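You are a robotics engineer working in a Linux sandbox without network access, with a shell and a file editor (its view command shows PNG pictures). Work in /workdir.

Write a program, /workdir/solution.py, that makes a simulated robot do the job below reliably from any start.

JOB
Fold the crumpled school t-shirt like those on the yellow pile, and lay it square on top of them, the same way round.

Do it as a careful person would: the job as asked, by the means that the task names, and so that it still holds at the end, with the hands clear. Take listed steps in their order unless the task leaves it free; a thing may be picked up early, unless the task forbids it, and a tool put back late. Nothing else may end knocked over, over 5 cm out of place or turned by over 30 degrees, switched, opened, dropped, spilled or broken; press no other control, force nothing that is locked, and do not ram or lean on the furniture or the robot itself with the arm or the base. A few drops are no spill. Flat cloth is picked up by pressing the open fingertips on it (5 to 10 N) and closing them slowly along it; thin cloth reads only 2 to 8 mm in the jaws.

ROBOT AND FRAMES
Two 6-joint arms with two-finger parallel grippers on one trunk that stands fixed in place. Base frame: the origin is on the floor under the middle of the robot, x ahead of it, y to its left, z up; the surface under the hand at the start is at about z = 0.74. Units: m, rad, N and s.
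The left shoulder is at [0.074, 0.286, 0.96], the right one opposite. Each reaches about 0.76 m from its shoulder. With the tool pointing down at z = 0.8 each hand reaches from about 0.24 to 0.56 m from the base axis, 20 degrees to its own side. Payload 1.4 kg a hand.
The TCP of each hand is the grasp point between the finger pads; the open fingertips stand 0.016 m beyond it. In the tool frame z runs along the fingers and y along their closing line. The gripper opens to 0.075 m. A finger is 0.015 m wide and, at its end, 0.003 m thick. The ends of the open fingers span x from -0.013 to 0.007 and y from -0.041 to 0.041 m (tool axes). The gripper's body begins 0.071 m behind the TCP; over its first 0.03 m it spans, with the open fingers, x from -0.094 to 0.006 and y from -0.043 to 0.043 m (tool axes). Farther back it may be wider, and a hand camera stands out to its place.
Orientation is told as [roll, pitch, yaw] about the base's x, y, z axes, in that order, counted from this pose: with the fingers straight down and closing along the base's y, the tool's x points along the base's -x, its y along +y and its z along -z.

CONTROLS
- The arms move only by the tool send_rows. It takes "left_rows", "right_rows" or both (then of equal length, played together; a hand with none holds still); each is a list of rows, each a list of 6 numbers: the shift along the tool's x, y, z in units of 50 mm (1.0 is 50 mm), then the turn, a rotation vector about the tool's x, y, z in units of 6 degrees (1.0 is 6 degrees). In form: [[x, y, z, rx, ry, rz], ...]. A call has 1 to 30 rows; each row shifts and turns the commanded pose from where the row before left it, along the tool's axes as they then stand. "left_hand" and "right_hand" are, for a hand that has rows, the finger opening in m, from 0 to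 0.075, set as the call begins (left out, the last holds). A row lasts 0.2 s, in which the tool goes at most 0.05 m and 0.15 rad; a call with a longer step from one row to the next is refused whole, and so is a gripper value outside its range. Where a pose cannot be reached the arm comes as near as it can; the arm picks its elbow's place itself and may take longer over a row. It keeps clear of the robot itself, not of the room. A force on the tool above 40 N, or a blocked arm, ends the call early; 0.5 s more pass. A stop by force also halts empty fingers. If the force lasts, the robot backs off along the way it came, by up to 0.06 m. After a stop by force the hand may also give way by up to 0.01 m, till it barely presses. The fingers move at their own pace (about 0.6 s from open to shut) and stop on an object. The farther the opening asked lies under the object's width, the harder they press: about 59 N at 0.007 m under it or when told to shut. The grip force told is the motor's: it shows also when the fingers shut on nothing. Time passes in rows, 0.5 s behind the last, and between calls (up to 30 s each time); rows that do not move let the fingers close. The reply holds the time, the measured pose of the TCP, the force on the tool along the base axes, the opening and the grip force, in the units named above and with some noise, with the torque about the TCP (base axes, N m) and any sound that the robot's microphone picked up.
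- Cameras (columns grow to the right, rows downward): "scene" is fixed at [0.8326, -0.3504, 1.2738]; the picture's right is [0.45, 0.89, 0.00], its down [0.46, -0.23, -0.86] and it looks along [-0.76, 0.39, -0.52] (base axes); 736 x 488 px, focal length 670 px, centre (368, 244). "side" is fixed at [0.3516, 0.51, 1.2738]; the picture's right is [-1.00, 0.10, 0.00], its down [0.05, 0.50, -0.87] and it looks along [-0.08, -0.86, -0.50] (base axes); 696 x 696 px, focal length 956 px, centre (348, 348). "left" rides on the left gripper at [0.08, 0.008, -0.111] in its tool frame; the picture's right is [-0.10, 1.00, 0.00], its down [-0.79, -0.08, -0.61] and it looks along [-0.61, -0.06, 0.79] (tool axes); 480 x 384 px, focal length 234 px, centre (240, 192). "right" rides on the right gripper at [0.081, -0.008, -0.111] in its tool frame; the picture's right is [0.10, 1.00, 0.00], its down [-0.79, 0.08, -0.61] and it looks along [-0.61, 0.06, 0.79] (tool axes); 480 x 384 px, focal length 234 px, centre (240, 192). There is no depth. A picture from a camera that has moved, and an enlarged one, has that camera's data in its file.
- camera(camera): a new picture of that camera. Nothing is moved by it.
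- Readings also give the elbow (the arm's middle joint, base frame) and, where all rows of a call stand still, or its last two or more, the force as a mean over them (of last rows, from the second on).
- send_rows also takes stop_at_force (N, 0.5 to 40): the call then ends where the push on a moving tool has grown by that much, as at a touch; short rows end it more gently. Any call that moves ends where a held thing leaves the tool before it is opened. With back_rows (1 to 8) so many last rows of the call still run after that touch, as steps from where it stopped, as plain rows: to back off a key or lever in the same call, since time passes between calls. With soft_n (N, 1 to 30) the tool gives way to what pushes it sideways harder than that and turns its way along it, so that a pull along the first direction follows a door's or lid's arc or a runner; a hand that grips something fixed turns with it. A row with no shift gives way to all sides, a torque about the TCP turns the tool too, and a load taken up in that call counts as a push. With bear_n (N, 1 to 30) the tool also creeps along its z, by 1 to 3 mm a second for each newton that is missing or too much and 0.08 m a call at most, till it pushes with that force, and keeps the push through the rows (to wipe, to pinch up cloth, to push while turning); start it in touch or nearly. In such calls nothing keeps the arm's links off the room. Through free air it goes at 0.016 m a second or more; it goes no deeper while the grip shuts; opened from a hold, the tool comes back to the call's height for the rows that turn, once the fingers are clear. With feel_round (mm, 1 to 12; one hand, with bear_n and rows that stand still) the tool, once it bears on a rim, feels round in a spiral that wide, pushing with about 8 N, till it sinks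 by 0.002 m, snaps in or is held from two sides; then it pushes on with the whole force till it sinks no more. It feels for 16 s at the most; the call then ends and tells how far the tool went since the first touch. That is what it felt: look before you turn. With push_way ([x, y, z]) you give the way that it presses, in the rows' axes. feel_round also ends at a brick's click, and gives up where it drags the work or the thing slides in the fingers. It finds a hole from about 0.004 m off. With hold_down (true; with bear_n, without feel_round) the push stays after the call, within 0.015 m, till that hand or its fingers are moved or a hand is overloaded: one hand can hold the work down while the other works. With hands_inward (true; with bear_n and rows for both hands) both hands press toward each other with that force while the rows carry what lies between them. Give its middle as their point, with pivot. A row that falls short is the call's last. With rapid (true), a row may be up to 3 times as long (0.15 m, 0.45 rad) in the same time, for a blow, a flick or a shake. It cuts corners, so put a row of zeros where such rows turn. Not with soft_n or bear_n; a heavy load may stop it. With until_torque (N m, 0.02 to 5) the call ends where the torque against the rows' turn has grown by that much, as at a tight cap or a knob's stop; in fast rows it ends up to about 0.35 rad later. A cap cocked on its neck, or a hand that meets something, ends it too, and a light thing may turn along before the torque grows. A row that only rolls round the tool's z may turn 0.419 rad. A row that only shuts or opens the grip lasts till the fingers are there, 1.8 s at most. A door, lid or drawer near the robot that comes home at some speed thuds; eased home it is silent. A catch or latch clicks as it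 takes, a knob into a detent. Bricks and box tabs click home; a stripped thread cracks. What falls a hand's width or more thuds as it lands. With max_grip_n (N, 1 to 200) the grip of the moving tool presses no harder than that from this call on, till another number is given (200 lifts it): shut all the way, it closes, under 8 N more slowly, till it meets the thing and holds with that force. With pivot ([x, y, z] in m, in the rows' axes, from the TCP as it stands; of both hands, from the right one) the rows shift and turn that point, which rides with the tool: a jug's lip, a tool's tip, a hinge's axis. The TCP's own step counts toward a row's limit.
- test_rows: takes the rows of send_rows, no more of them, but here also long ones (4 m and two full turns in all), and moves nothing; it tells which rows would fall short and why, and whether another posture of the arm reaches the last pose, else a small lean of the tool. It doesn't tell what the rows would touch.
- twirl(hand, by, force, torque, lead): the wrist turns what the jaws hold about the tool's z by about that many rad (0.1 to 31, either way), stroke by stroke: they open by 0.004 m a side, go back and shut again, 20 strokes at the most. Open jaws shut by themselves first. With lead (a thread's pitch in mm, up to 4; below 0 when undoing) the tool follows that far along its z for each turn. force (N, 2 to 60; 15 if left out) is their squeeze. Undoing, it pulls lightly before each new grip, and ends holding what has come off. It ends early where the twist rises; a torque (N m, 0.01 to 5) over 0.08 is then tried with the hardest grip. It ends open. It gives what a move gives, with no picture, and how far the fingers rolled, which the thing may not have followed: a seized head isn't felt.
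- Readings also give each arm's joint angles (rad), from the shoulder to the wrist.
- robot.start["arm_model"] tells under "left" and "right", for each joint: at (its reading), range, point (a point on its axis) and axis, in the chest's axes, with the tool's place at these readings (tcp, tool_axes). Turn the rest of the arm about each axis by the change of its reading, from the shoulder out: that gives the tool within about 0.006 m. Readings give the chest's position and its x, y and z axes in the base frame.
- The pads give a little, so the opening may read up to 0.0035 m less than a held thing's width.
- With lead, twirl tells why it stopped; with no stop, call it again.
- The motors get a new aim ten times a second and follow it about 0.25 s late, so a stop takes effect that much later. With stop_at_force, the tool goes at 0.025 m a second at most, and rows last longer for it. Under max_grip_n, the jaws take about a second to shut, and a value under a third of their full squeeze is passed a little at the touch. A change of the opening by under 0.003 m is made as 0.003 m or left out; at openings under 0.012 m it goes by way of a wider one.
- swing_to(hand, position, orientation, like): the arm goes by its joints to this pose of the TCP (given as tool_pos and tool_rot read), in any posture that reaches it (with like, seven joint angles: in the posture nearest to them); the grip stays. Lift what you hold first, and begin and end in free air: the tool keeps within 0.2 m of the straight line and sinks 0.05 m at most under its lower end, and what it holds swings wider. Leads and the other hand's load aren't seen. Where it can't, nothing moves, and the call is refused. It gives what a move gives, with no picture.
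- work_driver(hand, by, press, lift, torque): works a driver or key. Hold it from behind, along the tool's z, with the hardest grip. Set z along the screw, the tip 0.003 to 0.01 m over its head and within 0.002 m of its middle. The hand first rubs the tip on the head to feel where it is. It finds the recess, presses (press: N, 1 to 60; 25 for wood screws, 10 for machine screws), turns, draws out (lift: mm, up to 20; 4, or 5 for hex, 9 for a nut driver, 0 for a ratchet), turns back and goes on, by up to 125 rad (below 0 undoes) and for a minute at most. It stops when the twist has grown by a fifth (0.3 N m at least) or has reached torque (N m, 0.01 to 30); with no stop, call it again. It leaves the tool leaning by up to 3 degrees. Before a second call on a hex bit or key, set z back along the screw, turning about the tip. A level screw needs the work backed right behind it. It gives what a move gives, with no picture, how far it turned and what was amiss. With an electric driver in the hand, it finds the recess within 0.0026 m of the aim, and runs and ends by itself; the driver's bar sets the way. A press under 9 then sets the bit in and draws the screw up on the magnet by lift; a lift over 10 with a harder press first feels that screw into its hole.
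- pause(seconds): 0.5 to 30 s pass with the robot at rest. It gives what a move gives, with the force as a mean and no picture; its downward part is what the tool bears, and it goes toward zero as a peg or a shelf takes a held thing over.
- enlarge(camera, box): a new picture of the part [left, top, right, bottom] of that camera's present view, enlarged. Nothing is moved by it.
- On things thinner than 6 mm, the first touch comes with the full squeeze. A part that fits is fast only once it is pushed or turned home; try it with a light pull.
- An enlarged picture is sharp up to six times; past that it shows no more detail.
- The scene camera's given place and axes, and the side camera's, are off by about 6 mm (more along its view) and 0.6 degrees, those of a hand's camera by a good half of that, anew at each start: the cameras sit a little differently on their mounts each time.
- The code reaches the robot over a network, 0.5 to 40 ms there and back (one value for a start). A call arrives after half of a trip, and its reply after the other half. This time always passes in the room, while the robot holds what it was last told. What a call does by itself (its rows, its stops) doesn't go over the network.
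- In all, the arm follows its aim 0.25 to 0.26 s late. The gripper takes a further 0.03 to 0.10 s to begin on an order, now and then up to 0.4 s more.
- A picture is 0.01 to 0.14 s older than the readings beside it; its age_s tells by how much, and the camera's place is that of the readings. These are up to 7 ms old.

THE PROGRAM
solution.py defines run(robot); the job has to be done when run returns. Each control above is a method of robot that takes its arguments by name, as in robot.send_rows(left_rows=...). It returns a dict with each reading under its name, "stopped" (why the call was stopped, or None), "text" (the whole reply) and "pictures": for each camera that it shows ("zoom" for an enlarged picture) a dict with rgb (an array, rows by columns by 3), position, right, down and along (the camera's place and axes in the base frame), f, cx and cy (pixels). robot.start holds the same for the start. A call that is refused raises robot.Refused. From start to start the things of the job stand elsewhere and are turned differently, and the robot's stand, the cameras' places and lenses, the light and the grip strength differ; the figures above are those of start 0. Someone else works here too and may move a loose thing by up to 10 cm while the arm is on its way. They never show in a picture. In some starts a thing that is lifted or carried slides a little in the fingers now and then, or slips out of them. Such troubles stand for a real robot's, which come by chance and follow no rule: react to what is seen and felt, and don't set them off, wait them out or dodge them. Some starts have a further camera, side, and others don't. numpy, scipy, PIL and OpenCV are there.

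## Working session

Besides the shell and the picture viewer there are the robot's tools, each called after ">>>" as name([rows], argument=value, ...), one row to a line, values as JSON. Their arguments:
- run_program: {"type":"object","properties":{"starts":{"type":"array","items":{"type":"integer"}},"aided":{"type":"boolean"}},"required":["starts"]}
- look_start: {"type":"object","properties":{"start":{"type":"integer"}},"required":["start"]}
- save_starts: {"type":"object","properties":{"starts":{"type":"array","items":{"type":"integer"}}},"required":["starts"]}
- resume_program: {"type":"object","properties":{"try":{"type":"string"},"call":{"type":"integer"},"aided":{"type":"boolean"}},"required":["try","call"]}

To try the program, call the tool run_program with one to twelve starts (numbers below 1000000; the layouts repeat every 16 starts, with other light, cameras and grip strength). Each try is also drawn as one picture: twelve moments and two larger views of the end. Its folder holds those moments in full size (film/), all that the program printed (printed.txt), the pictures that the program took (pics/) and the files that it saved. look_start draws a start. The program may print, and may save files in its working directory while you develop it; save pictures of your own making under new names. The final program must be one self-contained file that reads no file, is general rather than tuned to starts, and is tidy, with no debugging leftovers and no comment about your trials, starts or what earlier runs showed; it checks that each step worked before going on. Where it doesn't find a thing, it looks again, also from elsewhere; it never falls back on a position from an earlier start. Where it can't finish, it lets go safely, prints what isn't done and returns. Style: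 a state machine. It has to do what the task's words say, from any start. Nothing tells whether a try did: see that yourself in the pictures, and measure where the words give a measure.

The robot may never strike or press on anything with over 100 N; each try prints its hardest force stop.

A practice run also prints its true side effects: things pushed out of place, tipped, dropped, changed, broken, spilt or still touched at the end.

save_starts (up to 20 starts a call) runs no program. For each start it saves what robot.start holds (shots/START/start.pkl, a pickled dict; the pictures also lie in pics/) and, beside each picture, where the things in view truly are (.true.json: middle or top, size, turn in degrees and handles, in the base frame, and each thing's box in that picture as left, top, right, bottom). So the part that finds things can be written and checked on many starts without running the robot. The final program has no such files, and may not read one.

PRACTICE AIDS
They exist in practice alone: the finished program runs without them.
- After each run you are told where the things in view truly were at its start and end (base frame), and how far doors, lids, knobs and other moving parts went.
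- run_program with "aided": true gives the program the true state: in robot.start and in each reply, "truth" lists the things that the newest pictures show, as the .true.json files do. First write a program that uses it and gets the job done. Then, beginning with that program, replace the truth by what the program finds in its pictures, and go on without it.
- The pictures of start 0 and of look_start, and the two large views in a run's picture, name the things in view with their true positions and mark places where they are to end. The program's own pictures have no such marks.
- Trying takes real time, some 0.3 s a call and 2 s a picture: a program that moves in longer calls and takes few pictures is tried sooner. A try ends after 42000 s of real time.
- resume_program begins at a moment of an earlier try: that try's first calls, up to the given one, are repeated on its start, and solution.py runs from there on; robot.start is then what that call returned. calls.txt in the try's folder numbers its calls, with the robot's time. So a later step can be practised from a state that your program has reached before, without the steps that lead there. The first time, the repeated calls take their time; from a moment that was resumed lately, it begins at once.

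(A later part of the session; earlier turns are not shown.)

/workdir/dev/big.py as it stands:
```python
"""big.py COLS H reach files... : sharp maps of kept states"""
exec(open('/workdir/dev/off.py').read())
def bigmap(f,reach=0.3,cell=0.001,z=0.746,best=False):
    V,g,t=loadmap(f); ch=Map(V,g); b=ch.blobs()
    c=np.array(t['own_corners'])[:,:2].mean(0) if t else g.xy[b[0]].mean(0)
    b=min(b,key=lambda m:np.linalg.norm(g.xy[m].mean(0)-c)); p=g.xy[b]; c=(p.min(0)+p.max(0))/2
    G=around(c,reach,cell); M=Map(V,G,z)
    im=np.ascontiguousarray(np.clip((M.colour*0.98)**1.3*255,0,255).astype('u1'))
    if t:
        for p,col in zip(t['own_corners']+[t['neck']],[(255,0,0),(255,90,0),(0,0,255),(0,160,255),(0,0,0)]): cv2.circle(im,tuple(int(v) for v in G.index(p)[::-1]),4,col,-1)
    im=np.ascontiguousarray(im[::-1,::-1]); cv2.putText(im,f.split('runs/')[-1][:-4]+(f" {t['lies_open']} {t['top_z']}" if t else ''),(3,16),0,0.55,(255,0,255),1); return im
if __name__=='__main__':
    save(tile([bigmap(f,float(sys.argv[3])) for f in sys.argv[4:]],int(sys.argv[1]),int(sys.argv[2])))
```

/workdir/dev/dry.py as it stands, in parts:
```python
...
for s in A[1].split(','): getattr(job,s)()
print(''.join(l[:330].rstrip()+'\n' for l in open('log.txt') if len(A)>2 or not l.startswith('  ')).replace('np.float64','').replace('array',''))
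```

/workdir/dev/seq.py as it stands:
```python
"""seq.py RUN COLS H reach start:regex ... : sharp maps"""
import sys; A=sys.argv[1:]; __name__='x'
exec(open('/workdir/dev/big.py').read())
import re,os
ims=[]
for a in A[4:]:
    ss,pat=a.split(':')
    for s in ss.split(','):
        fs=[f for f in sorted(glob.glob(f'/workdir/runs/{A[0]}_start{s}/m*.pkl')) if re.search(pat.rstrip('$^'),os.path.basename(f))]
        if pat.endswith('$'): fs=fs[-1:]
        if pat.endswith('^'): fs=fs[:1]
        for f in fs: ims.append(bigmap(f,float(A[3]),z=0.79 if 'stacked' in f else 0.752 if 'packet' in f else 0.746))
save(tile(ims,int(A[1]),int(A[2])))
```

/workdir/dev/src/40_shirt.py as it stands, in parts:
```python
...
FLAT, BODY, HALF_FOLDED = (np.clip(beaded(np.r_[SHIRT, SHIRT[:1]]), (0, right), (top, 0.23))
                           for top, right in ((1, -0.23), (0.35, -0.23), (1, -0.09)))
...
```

View /tmp/v.png

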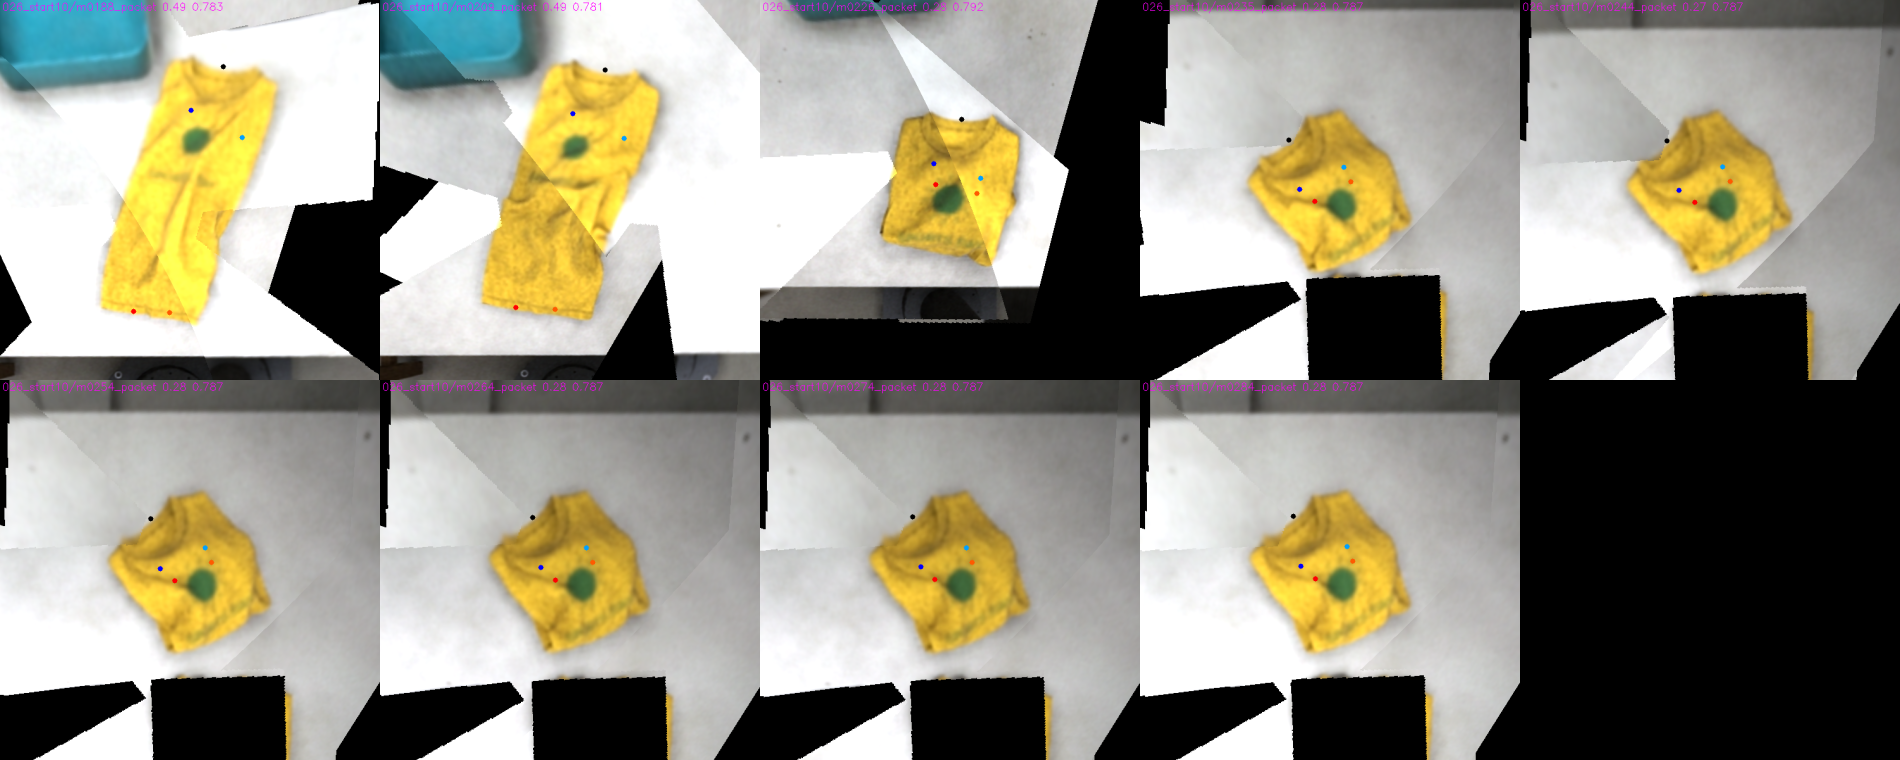

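```bash
cd /workdir
python dev/seq.py 026 8 240 0.29 '0,2,6,7,8,9,11,15:first^' '0,2,6,7,8,9,11,15:packet^'; cl() { sed 's/np.float64//g; s/array//g; s/\([0-9]\.[0-9]\{3\}\)[0-9]*/\1/g; s/  */ /g'; }; for s in 0 2 6 7 8 9 10 11 15; do echo "== $s"; grep -E '\] (first|second|half) [\[0-9]' runs/026_start$s/log.txt | cl | cut -c1-170 | head -3; done
```

```text
== 0
[75 122s 2367] first [((7.3), 1, ([ 0.42 , -0.145]), 100), ((12.3), 1, ([ 0.51 , -0.205]), 120), ((10.2), 1, ([0.27, 0.11]), -20), ((17.1), 1, ([0.66, 0.05]), -160), ((11
[86 151s 2755] half 0.935 -1 [ 0.411 -0.143] [-0.174 0.985] [ 0.275 -0.007]
[86 151s 2755] second [ 0.41 -0.147] [-0.152 0.988] [0.08 0.102] [-0.106 -0.084] 0.01
== 2
[97 175s 3242] first [((6.3), 1, ([ 0.42 , -0.145]), 100), ((6.5), 1, ([ 0.45, -0.19]), 110)]
[108 199s 3661] half 0.95 -1 [ 0.405 -0.143] [-0.174 0.985] [ 0.282 -0.002]
[108 199s 3662] second [ 0.409 -0.143] [-0.173 0.985] [0.095 0.09 ] [-0.078 -0.082] 0.01
== 6
[193 357s 6688] first [((6.0), 1, ([ 0.36, -0.13]), 80), ((12.3), 1, ([ 0.51 , -0.205]), 120), ((9.1), 1, ([0.27, 0.11]), -20), ((17.1), 1, ([0.66, 0.05]), -160), ((8.8),
[204 391s 7042] half 0.949 -1 [ 0.348 -0.132] [0.174 0.985] [0.283 0.008]
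[204 391s 7043] second [ 0.347 -0.132] [0.166 0.986] [0.094 0.081] [-0.079 -0.092] 0.013
== 7
[76 131s 2648] first [((11.5), 1, ([ 0.51 , -0.205]), 120), ((6.6), 1, ([ 0.36 , -0.115]), 80), ((6.9), 1, ([0.27, 0.11]), -20), ((15.7), 1, ([0.66, 0.05]), -160), ((8.7)
[90 170s 3203] half 0.96 -1 [ 0.356 -0.113] [0.174 0.985] [0.288 0.003]
[90 170s 3204] second [ 0.354 -0.114] [0.17 0.985] [0.094 0.082] [-0.079 -0.091] 0.017
== 8
[78 128s 2412] first [((5.9), 1, ([ 0.36 , -0.115]), 80), ((6.3), 1, ([ 0.33, -0.1 ]), 70), ((10.3), 1, ([0.27 , 0.125]), -20), ((17.1), 1, ([0.66, 0.05]), -160), ((14.4)
[89 157s 2758] half 0.917 -1 [ 0.349 -0.113] [0.174 0.985] [0.299 0.006]
[89 157s 2759] second [ 0.348 -0.109] [0.137 0.991] [0.085 0.072] [-0.088 -0.101] 0.034
== 9
[125 226s 4857] first [((14.4), -1, ([0.6 , 0.005]), 140), ((14.2), -1, ([ 0.585, -0.04 ]), 130), ((10.9), -1, ([0.36 , 0.365]), -80), ((12.5), -1, ([0.375, 0.35 ]), -90)
[137 255s 5274] half 0.916 1 [0.349 0.374] [ 0.259 -0.966] [0.287 0.003]
[137 255s 5274] second [0.345 0.371] [ 0.289 -0.957] [0.085 0.116] [0.097 0.066] 0.012
== 10
[163 291s 5557] first [((7.9), 1, ([ 0.42, -0.16]), 100), ((10.6), 1, ([ 0.45, -0.19]), 110), ((7.0), 1, ([0.27 , 0.095]), -20), ((14.8), 1, ([0.645, 0.02 ]), -160), ((9.
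[177 326s 6024] half 0.925 -1 [0.287 0.101] [ 0.94 -0.342] [0.28 0.007]
[177 326s 6024] second [0.277 0.062] [ 0.991 -0.132] [0.125 0.053] [-0.05 -0.123] 0.033
== 11
[118 226s 5350] first [((7.3), 1, ([ 0.42 , -0.145]), 100), ((6.1), 1, ([ 0.375, -0.1 ]), 90), ((10.1), 1, ([0.27, 0.11]), -20), ((16.8), 1, ([0.66, 0.05]), -160), ((14.3
[132 258s 5652] half 0.956 -1 [ 0.367 -0.108] [0. 1.] [ 0.284 -0. ]
[132 258s 5652] second [ 0.366 -0.109] [0.003 1. ] [0.087 0.096] [-0.097 -0.088] 0.017
== 15
[75 122s 2435] first [((7.5), 1, ([ 0.42 , -0.145]), 100), ((10.3), 1, ([ 0.45, -0.19]), 110), ((10.3), 1, ([0.27, 0.11]), -20), ((17.4), 1, ([0.66, 0.05]), -160), ((8.7)
[86 152s 2848] half 0.95 -1 [ 0.407 -0.141] [-0.174 0.985] [ 0.282 -0.002]
[86 152s 2849] second [ 0.414 -0.142] [-0.186 0.983] [0.09 0.094] [-0.091 -0.086] 0.009
```

View /tmp/v.png

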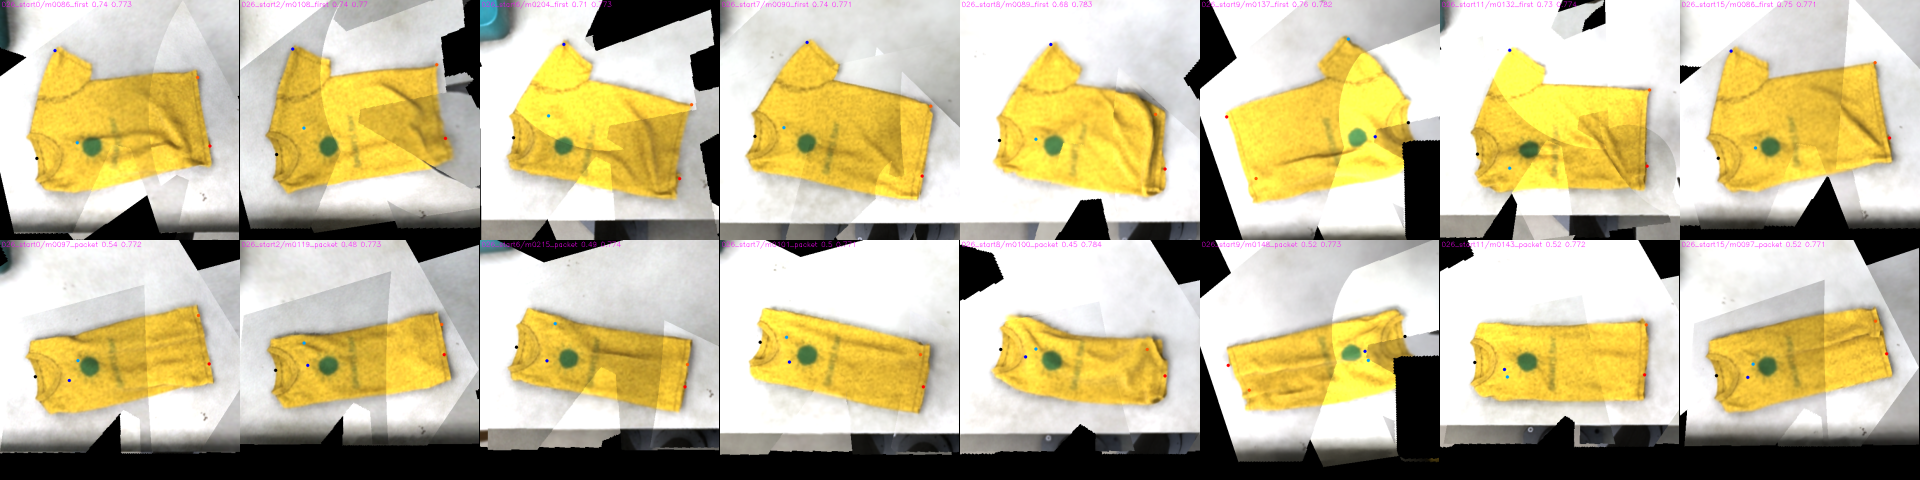

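```bash
cd /workdir; ls; wc -l dev/src/*; nproc; free -g
```

```text
dev
pics
runs
shots
solution.py
start0
    7 dev/src/00_head.py
  280 dev/src/10_arm.py
  253 dev/src/20_sight.py
  211 dev/src/25_scene.py
  361 dev/src/30_move.py
   78 dev/src/40_shirt.py
  493 dev/src/50_job.py
 1683 total
2
               total        used        free      shared  buff/cache   available
Mem:               3           0           3           0           0           3
Swap:              0           0           0
```

```bash
cd /workdir; cat dev/src/00_head.py dev/src/10_arm.py
```

```text
"""Folds a crumpled t-shirt like those on the pile, and lays it square on top of them.

The hand cameras map the table and tell the arms' errors. The shirt is opened out by hanging it from its corners,
and laid flat with its badge up. Both sides are tucked beneath it and the lower half is rolled under; the packet
is slid into line with the pile and drawn up onto it. After every step the shirt is looked at again, and the shape
that it is found in decides which state comes next.
"""
import collections
import copy
import itertools

import cv2
import numpy as np
from scipy import ndimage, optimize
from scipy.spatial import distance
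from scipy.spatial.transform import Rotation, Slerp

# ---------------------------------------------------------------- the arms

TABLE = 0.74
SIDE = {'left': 1.0, 'right': -1.0}
OTHER = {'left': 'right', 'right': 'left'}
UP = np.array([0.0, 0.0, 1.0])
DOWN = np.diag([-1.0, 1.0, -1.0])
UPPER, FORE, FORE_BEND, WRIST, HAND, HAND_OFFSET = 0.264, 0.2522, 0.240, 0.0739, 0.1665, 0.0436
LIMITS = np.array([[-2.0, -1.536, 0.0, -1.536, -1.536, -2.059], [2.0, 2.059, 2.75, 1.536, 1.536, 2.059]])
FINGERTIP = np.array([-0.003, 0.0, 0.016])
HAND_CAMERA = np.array([0.08, 0.0, -0.111])
SHELF = np.array([[-0.15, -0.445, 0.79], [0.172, 0.445, 0.872]])
OPEN = 0.075
# Spheres (tool axes, radius) that enclose the gripper and its camera.
GRIPPER_BALLS = np.array([[-0.004, 0, -0.004, 0.016], [-0.015, 0, -0.035, 0.028], [-0.022, 0.022, -0.08, 0.032],
                          [-0.022, -0.022, -0.08, 0.032], [-0.068, 0.022, -0.078, 0.03], [-0.068, -0.022, -0.078, 0.03],
                          [-0.044, 0, -0.125, 0.04], [0.03, 0, -0.118, 0.016], [0.083, 0, -0.116, 0.024]])
# Spread of the arm's errors: six joint zeros, the wrist's give under the gripper's weight, the camera's mount.
ERROR_SPREAD = np.r_[np.radians([0.5, 0.25, 0.25, 2.7, 1.5, 2.1, 0.45]), [0.003] * 3, np.radians([0.28] * 3)]
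MID_REACH = np.array([0.45, 0.3, 0.9])


def unit(v):
    v = np.asarray(v, float)
    return v / np.maximum(np.linalg.norm(v, axis=-1, keepdims=True), 1e-9)


def dot(a, b):
    return (a * b).sum(-1)


def heading(angle):
    return np.stack([np.cos(angle), np.sin(angle)], -1)


def bearing(v):
    return np.arctan2(v[..., 1], v[..., 0])


def across(v):
    return np.stack([-v[..., 1], v[..., 0]], -1)


def wrap(angle, period=2 * np.pi):
    return (angle + period / 2) % period - period / 2


def at(xy, z):
    xy = np.asarray(xy, float)[..., :2]
    return np.concatenate([xy, np.broadcast_to(np.asarray(z, float), xy.shape[:-1])[..., None]], -1)


def turn(vector):
    vector = np.asarray(vector, float)
    return Rotation.from_rotvec(vector.reshape(-1, 3)).as_matrix().reshape(vector.shape + (3,))


def shoulder_axis(hand):
    return np.array([0.06, 0.3 * SIDE[hand], 0.96])


def posed(yaw, lean=(0.0, 0.0)):
    """Fingers down and turned by yaw, then swung by the length of lean towards its direction."""
    yaw = np.asarray(yaw, float)
    return turn(at(-across(np.asarray(lean, float)), 0.0)) @ turn(yaw[..., None] * UP) @ DOWN


def forward(hand, q):
    """Tool place and axes for joint angles, with the joints' places and axes."""
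    out, side = at(heading(q[..., 0]), 0.0), at(across(heading(q[..., 0])), 0.0)

    def link(angle):
        return np.sin(angle)[..., None] * out + np.cos(angle)[..., None] * UP

    pitch = q[..., 1:4].sum(-1)
    base = shoulder_axis(hand) + 0 * out
    shoulder = base + 0.02 * out
    elbow = shoulder + UPPER * link(q[..., 1])
    wrist = elbow + FORE * link(q[..., 1] + q[..., 2] - FORE_BEND)
    centre = wrist + WRIST * link(pitch)
    hinge = link(pitch + np.pi / 2)
    z = np.cos(q[..., 4:5]) * link(pitch) + np.sin(q[..., 4:5]) * side
    x = np.cos(q[..., 5:6]) * hinge + np.sin(q[..., 5:6]) * np.cross(z, hinge)
    places = np.stack([base, shoulder, elbow, wrist, centre, centre], -2)
    axes = np.stack([UP + 0 * out, side, side, side, hinge, z], -2)
    return centre + HAND * z + HAND_OFFSET * x, np.stack([x, np.cross(z, x), z], -1), places, axes


def inverse(hand, p, R):
    """Joint angles for a tool pose, and how far they stay inside the arm's range."""
    x, z = R[..., 0], R[..., 2]
    w = p - HAND * z - HAND_OFFSET * x - shoulder_axis(hand)
    swing = bearing(w)
    out, side = at(heading(swing), 0.0), at(across(heading(swing)), 0.0)
    pitch = wrap(np.arctan2(dot(z, out), z[..., 2]) - 2.2) + 2.2
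    r = np.hypot(w[..., 0], w[..., 1]) - 0.02 - WRIST * np.sin(pitch)
    h = w[..., 2] - WRIST * np.cos(pitch)
    span = np.hypot(r, h)
    bend = np.arccos(np.clip((span ** 2 - UPPER ** 2 - FORE ** 2) / (2 * UPPER * FORE), -1, 1))
    shoulder = np.arctan2(r, h) - np.arctan2(FORE * np.sin(bend), UPPER + FORE * np.cos(bend))
    hinge = np.cos(pitch)[..., None] * out - np.sin(pitch)[..., None] * UP
    q = np.stack([swing, shoulder, bend + FORE_BEND, pitch - shoulder - bend - FORE_BEND,
                  np.arcsin(np.clip(dot(z, side), -1, 1)), np.arctan2(dot(np.cross(hinge, x), z), dot(hinge, x))], -1)
    inside = np.minimum(q - LIMITS[0], LIMITS[1] - q).min(-1)
    return q, np.minimum(inside, 10 * (UPPER + FORE - span))


def balls(hand, q):
    """Centres and radii of spheres that enclose the arm; the gripper's come first."""
    p, R, places, axes = forward(hand, q)
    shoulder, elbow, wrist, centre = (places[..., k, :] for k in (1, 2, 3, 4))
    links = [centre, centre - 0.05 * axes[..., 4, :], (wrist + centre) / 2]
    links += [wrist + (elbow - wrist) * s for s in np.linspace(0, 1, 6)]
    links += [elbow + (shoulder - elbow) * s for s in np.linspace(0.2, 1.3, 6)]
    gripper = p[..., None, :] + np.einsum('...ij,kj->...ki', R, GRIPPER_BALLS[:, :3])
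    return (np.concatenate([gripper, np.stack(links, -2)], -2),
            np.r_[GRIPPER_BALLS[:, 3], [0.043] * 3, [0.048] * 6, [0.04] * 6])


def gap_between(one, two):
    squares = dot(one[0], one[0])[..., None] + dot(two[0], two[0])[..., None, :] - 2 * one[0] @ np.swapaxes(two[0], -1, -2)
    return (np.sqrt(np.abs(squares)) - one[1][:, None] - two[1]).min((-1, -2))


def own_gap(hand, q):
    """Least distance of the hand from the shelf, the mast, the table and its own upper arm."""
    centres, radii = balls(hand, q)
    near, size = centres[..., :12, :], radii[:12]
    shelf = np.linalg.norm(np.maximum(np.maximum(SHELF[0] - near, near - SHELF[1]), 0), axis=-1) - size
    mast = np.linalg.norm(centres[..., :2] - [-0.03, 0.0], axis=-1) - radii - 0.03
    table = near[..., 2:, 2] - size[2:] - TABLE
    arm = gap_between((centres[..., :9, :], radii[:9]), (centres[..., 15:, :], radii[15:]))
    return np.minimum(np.minimum(shelf.min(-1), mast.min(-1)), np.minimum(table.min(-1), arm))


def shelf_distance(xy):
    return np.linalg.norm(np.maximum(np.maximum(SHELF[0, :2] - xy, xy - SHELF[1, :2]), 0), axis=-1)


def strain(hand, tips):
    """How hard fingertip places are for a hand: nothing when they are easy, and steeply rising beyond its reach."""
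    radius, height = np.linalg.norm(tips[..., :2] - shoulder_axis(hand)[:2], axis=-1), tips[..., 2] - TABLE
    farthest = np.interp(height, [0, 0.05, 0.1, 0.3, 0.45, 0.6], [0.68, 0.72, 0.75, 0.76, 0.72, 0.62])
    faults = (radius - farthest, np.interp(height, [0.3, 0.5], [0.18, 0.225]) - radius,
              np.interp(height, [0.1, 0.3], [0.065, 0.035]) - shelf_distance(tips[..., :2]))
    return (radius - np.clip(radius, 0.3, 0.5)) ** 2 + 10 * np.maximum(faults, 0).sum(0)


def crowding(tips):
    """How near each hand's fingertips come to the line of the other arm."""
    total = 0
    for hand in SIDE:
        base = shoulder_axis(hand)[:2]
        arm, other = tips[hand][..., :2] - base, tips[OTHER[hand]][..., :2] - base
        gap = np.linalg.norm(other - arm * np.clip(dot(other, arm) / dot(arm, arm), 0, 1)[..., None], axis=-1)
        total = total + 15 * np.maximum(0.22 - gap, 0) ** 2
    return total


def route_strain(tips):
    """How hard it is for both hands to go through their places together."""
    return (crowding(tips) + sum(strain(hand, places) for hand, places in tips.items())).sum(-1)


def crease_strain(ends, leans=(-0.14, 0, 0.14)):
    """How hard it is to pinch the ends of a crease, where the wrists may stand off along it only, by these lengths."""
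    total = route_strain(ends)
    for hand, tip in ends.items():
        reach, away = tip[..., :2] - shoulder_axis(hand)[:2], unit(tip - ends[OTHER[hand]])[..., :2]
        least = np.min([np.linalg.norm(reach + lean * away, axis=-1) for lean in leans], 0)
        total = total + 5 * np.maximum(least - 0.47, 0).sum(-1)
    return total


def joint_effects(hand, p, R):
    """How an error of each joint, and the wrist's give, shift and turn the tool."""
    _, _, places, axes = forward(hand, inverse(hand, p, R)[0])
    effects = np.concatenate([np.cross(axes, p[..., None, :] - places), axes], -1)
    lever = places[..., 4, :] + 0.047 * R[..., 2] - places[..., 3, :]
    torque = dot(axes[..., 3, :], np.cross(lever, -11.8 * UP))
    return np.concatenate([effects, effects[..., 3:4, :] * torque[..., None, None]], -2)


def error_basis(hand, p, R):
    """How each of the arm's errors shifts and turns the tool (or its camera); at mid reach its place reads true."""
    joints = joint_effects(hand, p, R)
    joints[..., :3] -= joint_effects(hand, MID_REACH * [1, SIDE[hand], 1], DOWN)[:, :3]
    tool = np.swapaxes(R, -1, -2)
    mount = np.concatenate([np.concatenate([tool, 0 * tool], -1),
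                            np.concatenate([np.cross(tool, -(R @ HAND_CAMERA)[..., None, :]), tool], -1)], -2)
    return np.swapaxes(np.concatenate([joints, mount], -2), -1, -2)


class Arm:
    """One arm: its commanded pose, and the map between poses as read and true fingertip poses."""

    def __init__(self, hand, reading):
        self.hand = hand
        self.errors = np.zeros(len(ERROR_SPREAD))
        self.note(reading)
        self.aim = self.read
        self.unsure = True
        self.holding = False
        self.white = None

    def note(self, reading):
        angles = reading[self.hand + '_tool_rot']
        self.read = np.array(reading[self.hand + '_tool_pos']), Rotation.from_euler('xyz', angles).as_matrix() @ DOWN
        self.width = reading[self.hand + '_width']

    def _offset(self, p, R):
        return error_basis(self.hand, p, R)[..., :7] @ self.errors[:7]

    def true(self, p, R):
        d = self._offset(p, R)
        R = turn(d[..., 3:]) @ R
        return p + d[..., :3] + R @ FINGERTIP, R

    def command(self, tip, R):
        p = tip - R @ FINGERTIP
        aim = p, R
        for _ in range(2):
            d = self._offset(*aim)
            aim = p - d[..., :3], turn(-d[..., 3:]) @ R
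        return aim

    def solve(self, tip, R):
        """Joint angles for true fingertip poses and their slack: below zero a pose cannot be taken."""
        tip, R = np.broadcast_arrays(tip[..., None], R)
        q, inside = inverse(self.hand, *self.command(tip[..., 0], R))
        return q, np.minimum(inside - 0.05, 10 * own_gap(self.hand, q))

    @property
    def pose(self):
        return self.true(*self.aim)

    @property
    def tip(self):
        return self.true(*self.read)[0]

    @property
    def joints(self):
        return inverse(self.hand, *self.aim)[0]

    @property
    def balls(self):
        return balls(self.hand, self.joints)

    def axes_along(self, first, tips, yaws, tilts, firm, other):
        """Tool axes for a path, and their cost: in reach, clear of the other arm, steady, near these yaws and tilts."""
        leans, shares = np.radians(np.r_[-20:91:10, -15:31:15, -15:31:15]), np.repeat([0, 0.5, 1], [12, 4, 4])
        outward = unit(tips[:, :2] - shoulder_axis(self.hand)[:2])
        turns = np.repeat(np.radians(np.arange(-120, 121, 15)), len(leans))
        leans = np.tile(shares[:, None] * tilts[:, None] + leans[:, None] * outward[:, None], (len(turns) // len(leans), 1))
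        options = posed(yaws[:, None] + turns, leans)
        joints, slack = self.solve(tips[:, None], options)
        costs = 100 * np.maximum(0.02 - slack, 0) + 0.3 * ((leans - tilts[:, None]) ** 2).sum(-1) + firm * turns ** 2
        if other is not None:
            centres, radii = balls(self.hand, joints)
            gaps = gap_between((centres[..., :15, :], radii[:15]), (other[0][..., None, :18, :], other[1][:18]))
            costs += 30 * np.maximum(0.025 - gaps, 0)
        totals, before, choices = np.zeros(1), self.solve(tips[0], first)[0][None], []
        for q, cost in zip(joints, costs):
            steps = totals[:, None] + distance.cdist(before[:, 3:], q[:, 3:], 'sqeuclidean')
            choices.append(steps.argmin(0))
            totals, before = steps.min(0) + cost, q
        picks = [totals.argmin()]
        for choice in choices[:0:-1]:
            picks.append(choice[picks[-1]])
        return options[np.arange(len(tips)), picks[::-1]], totals.min()
```

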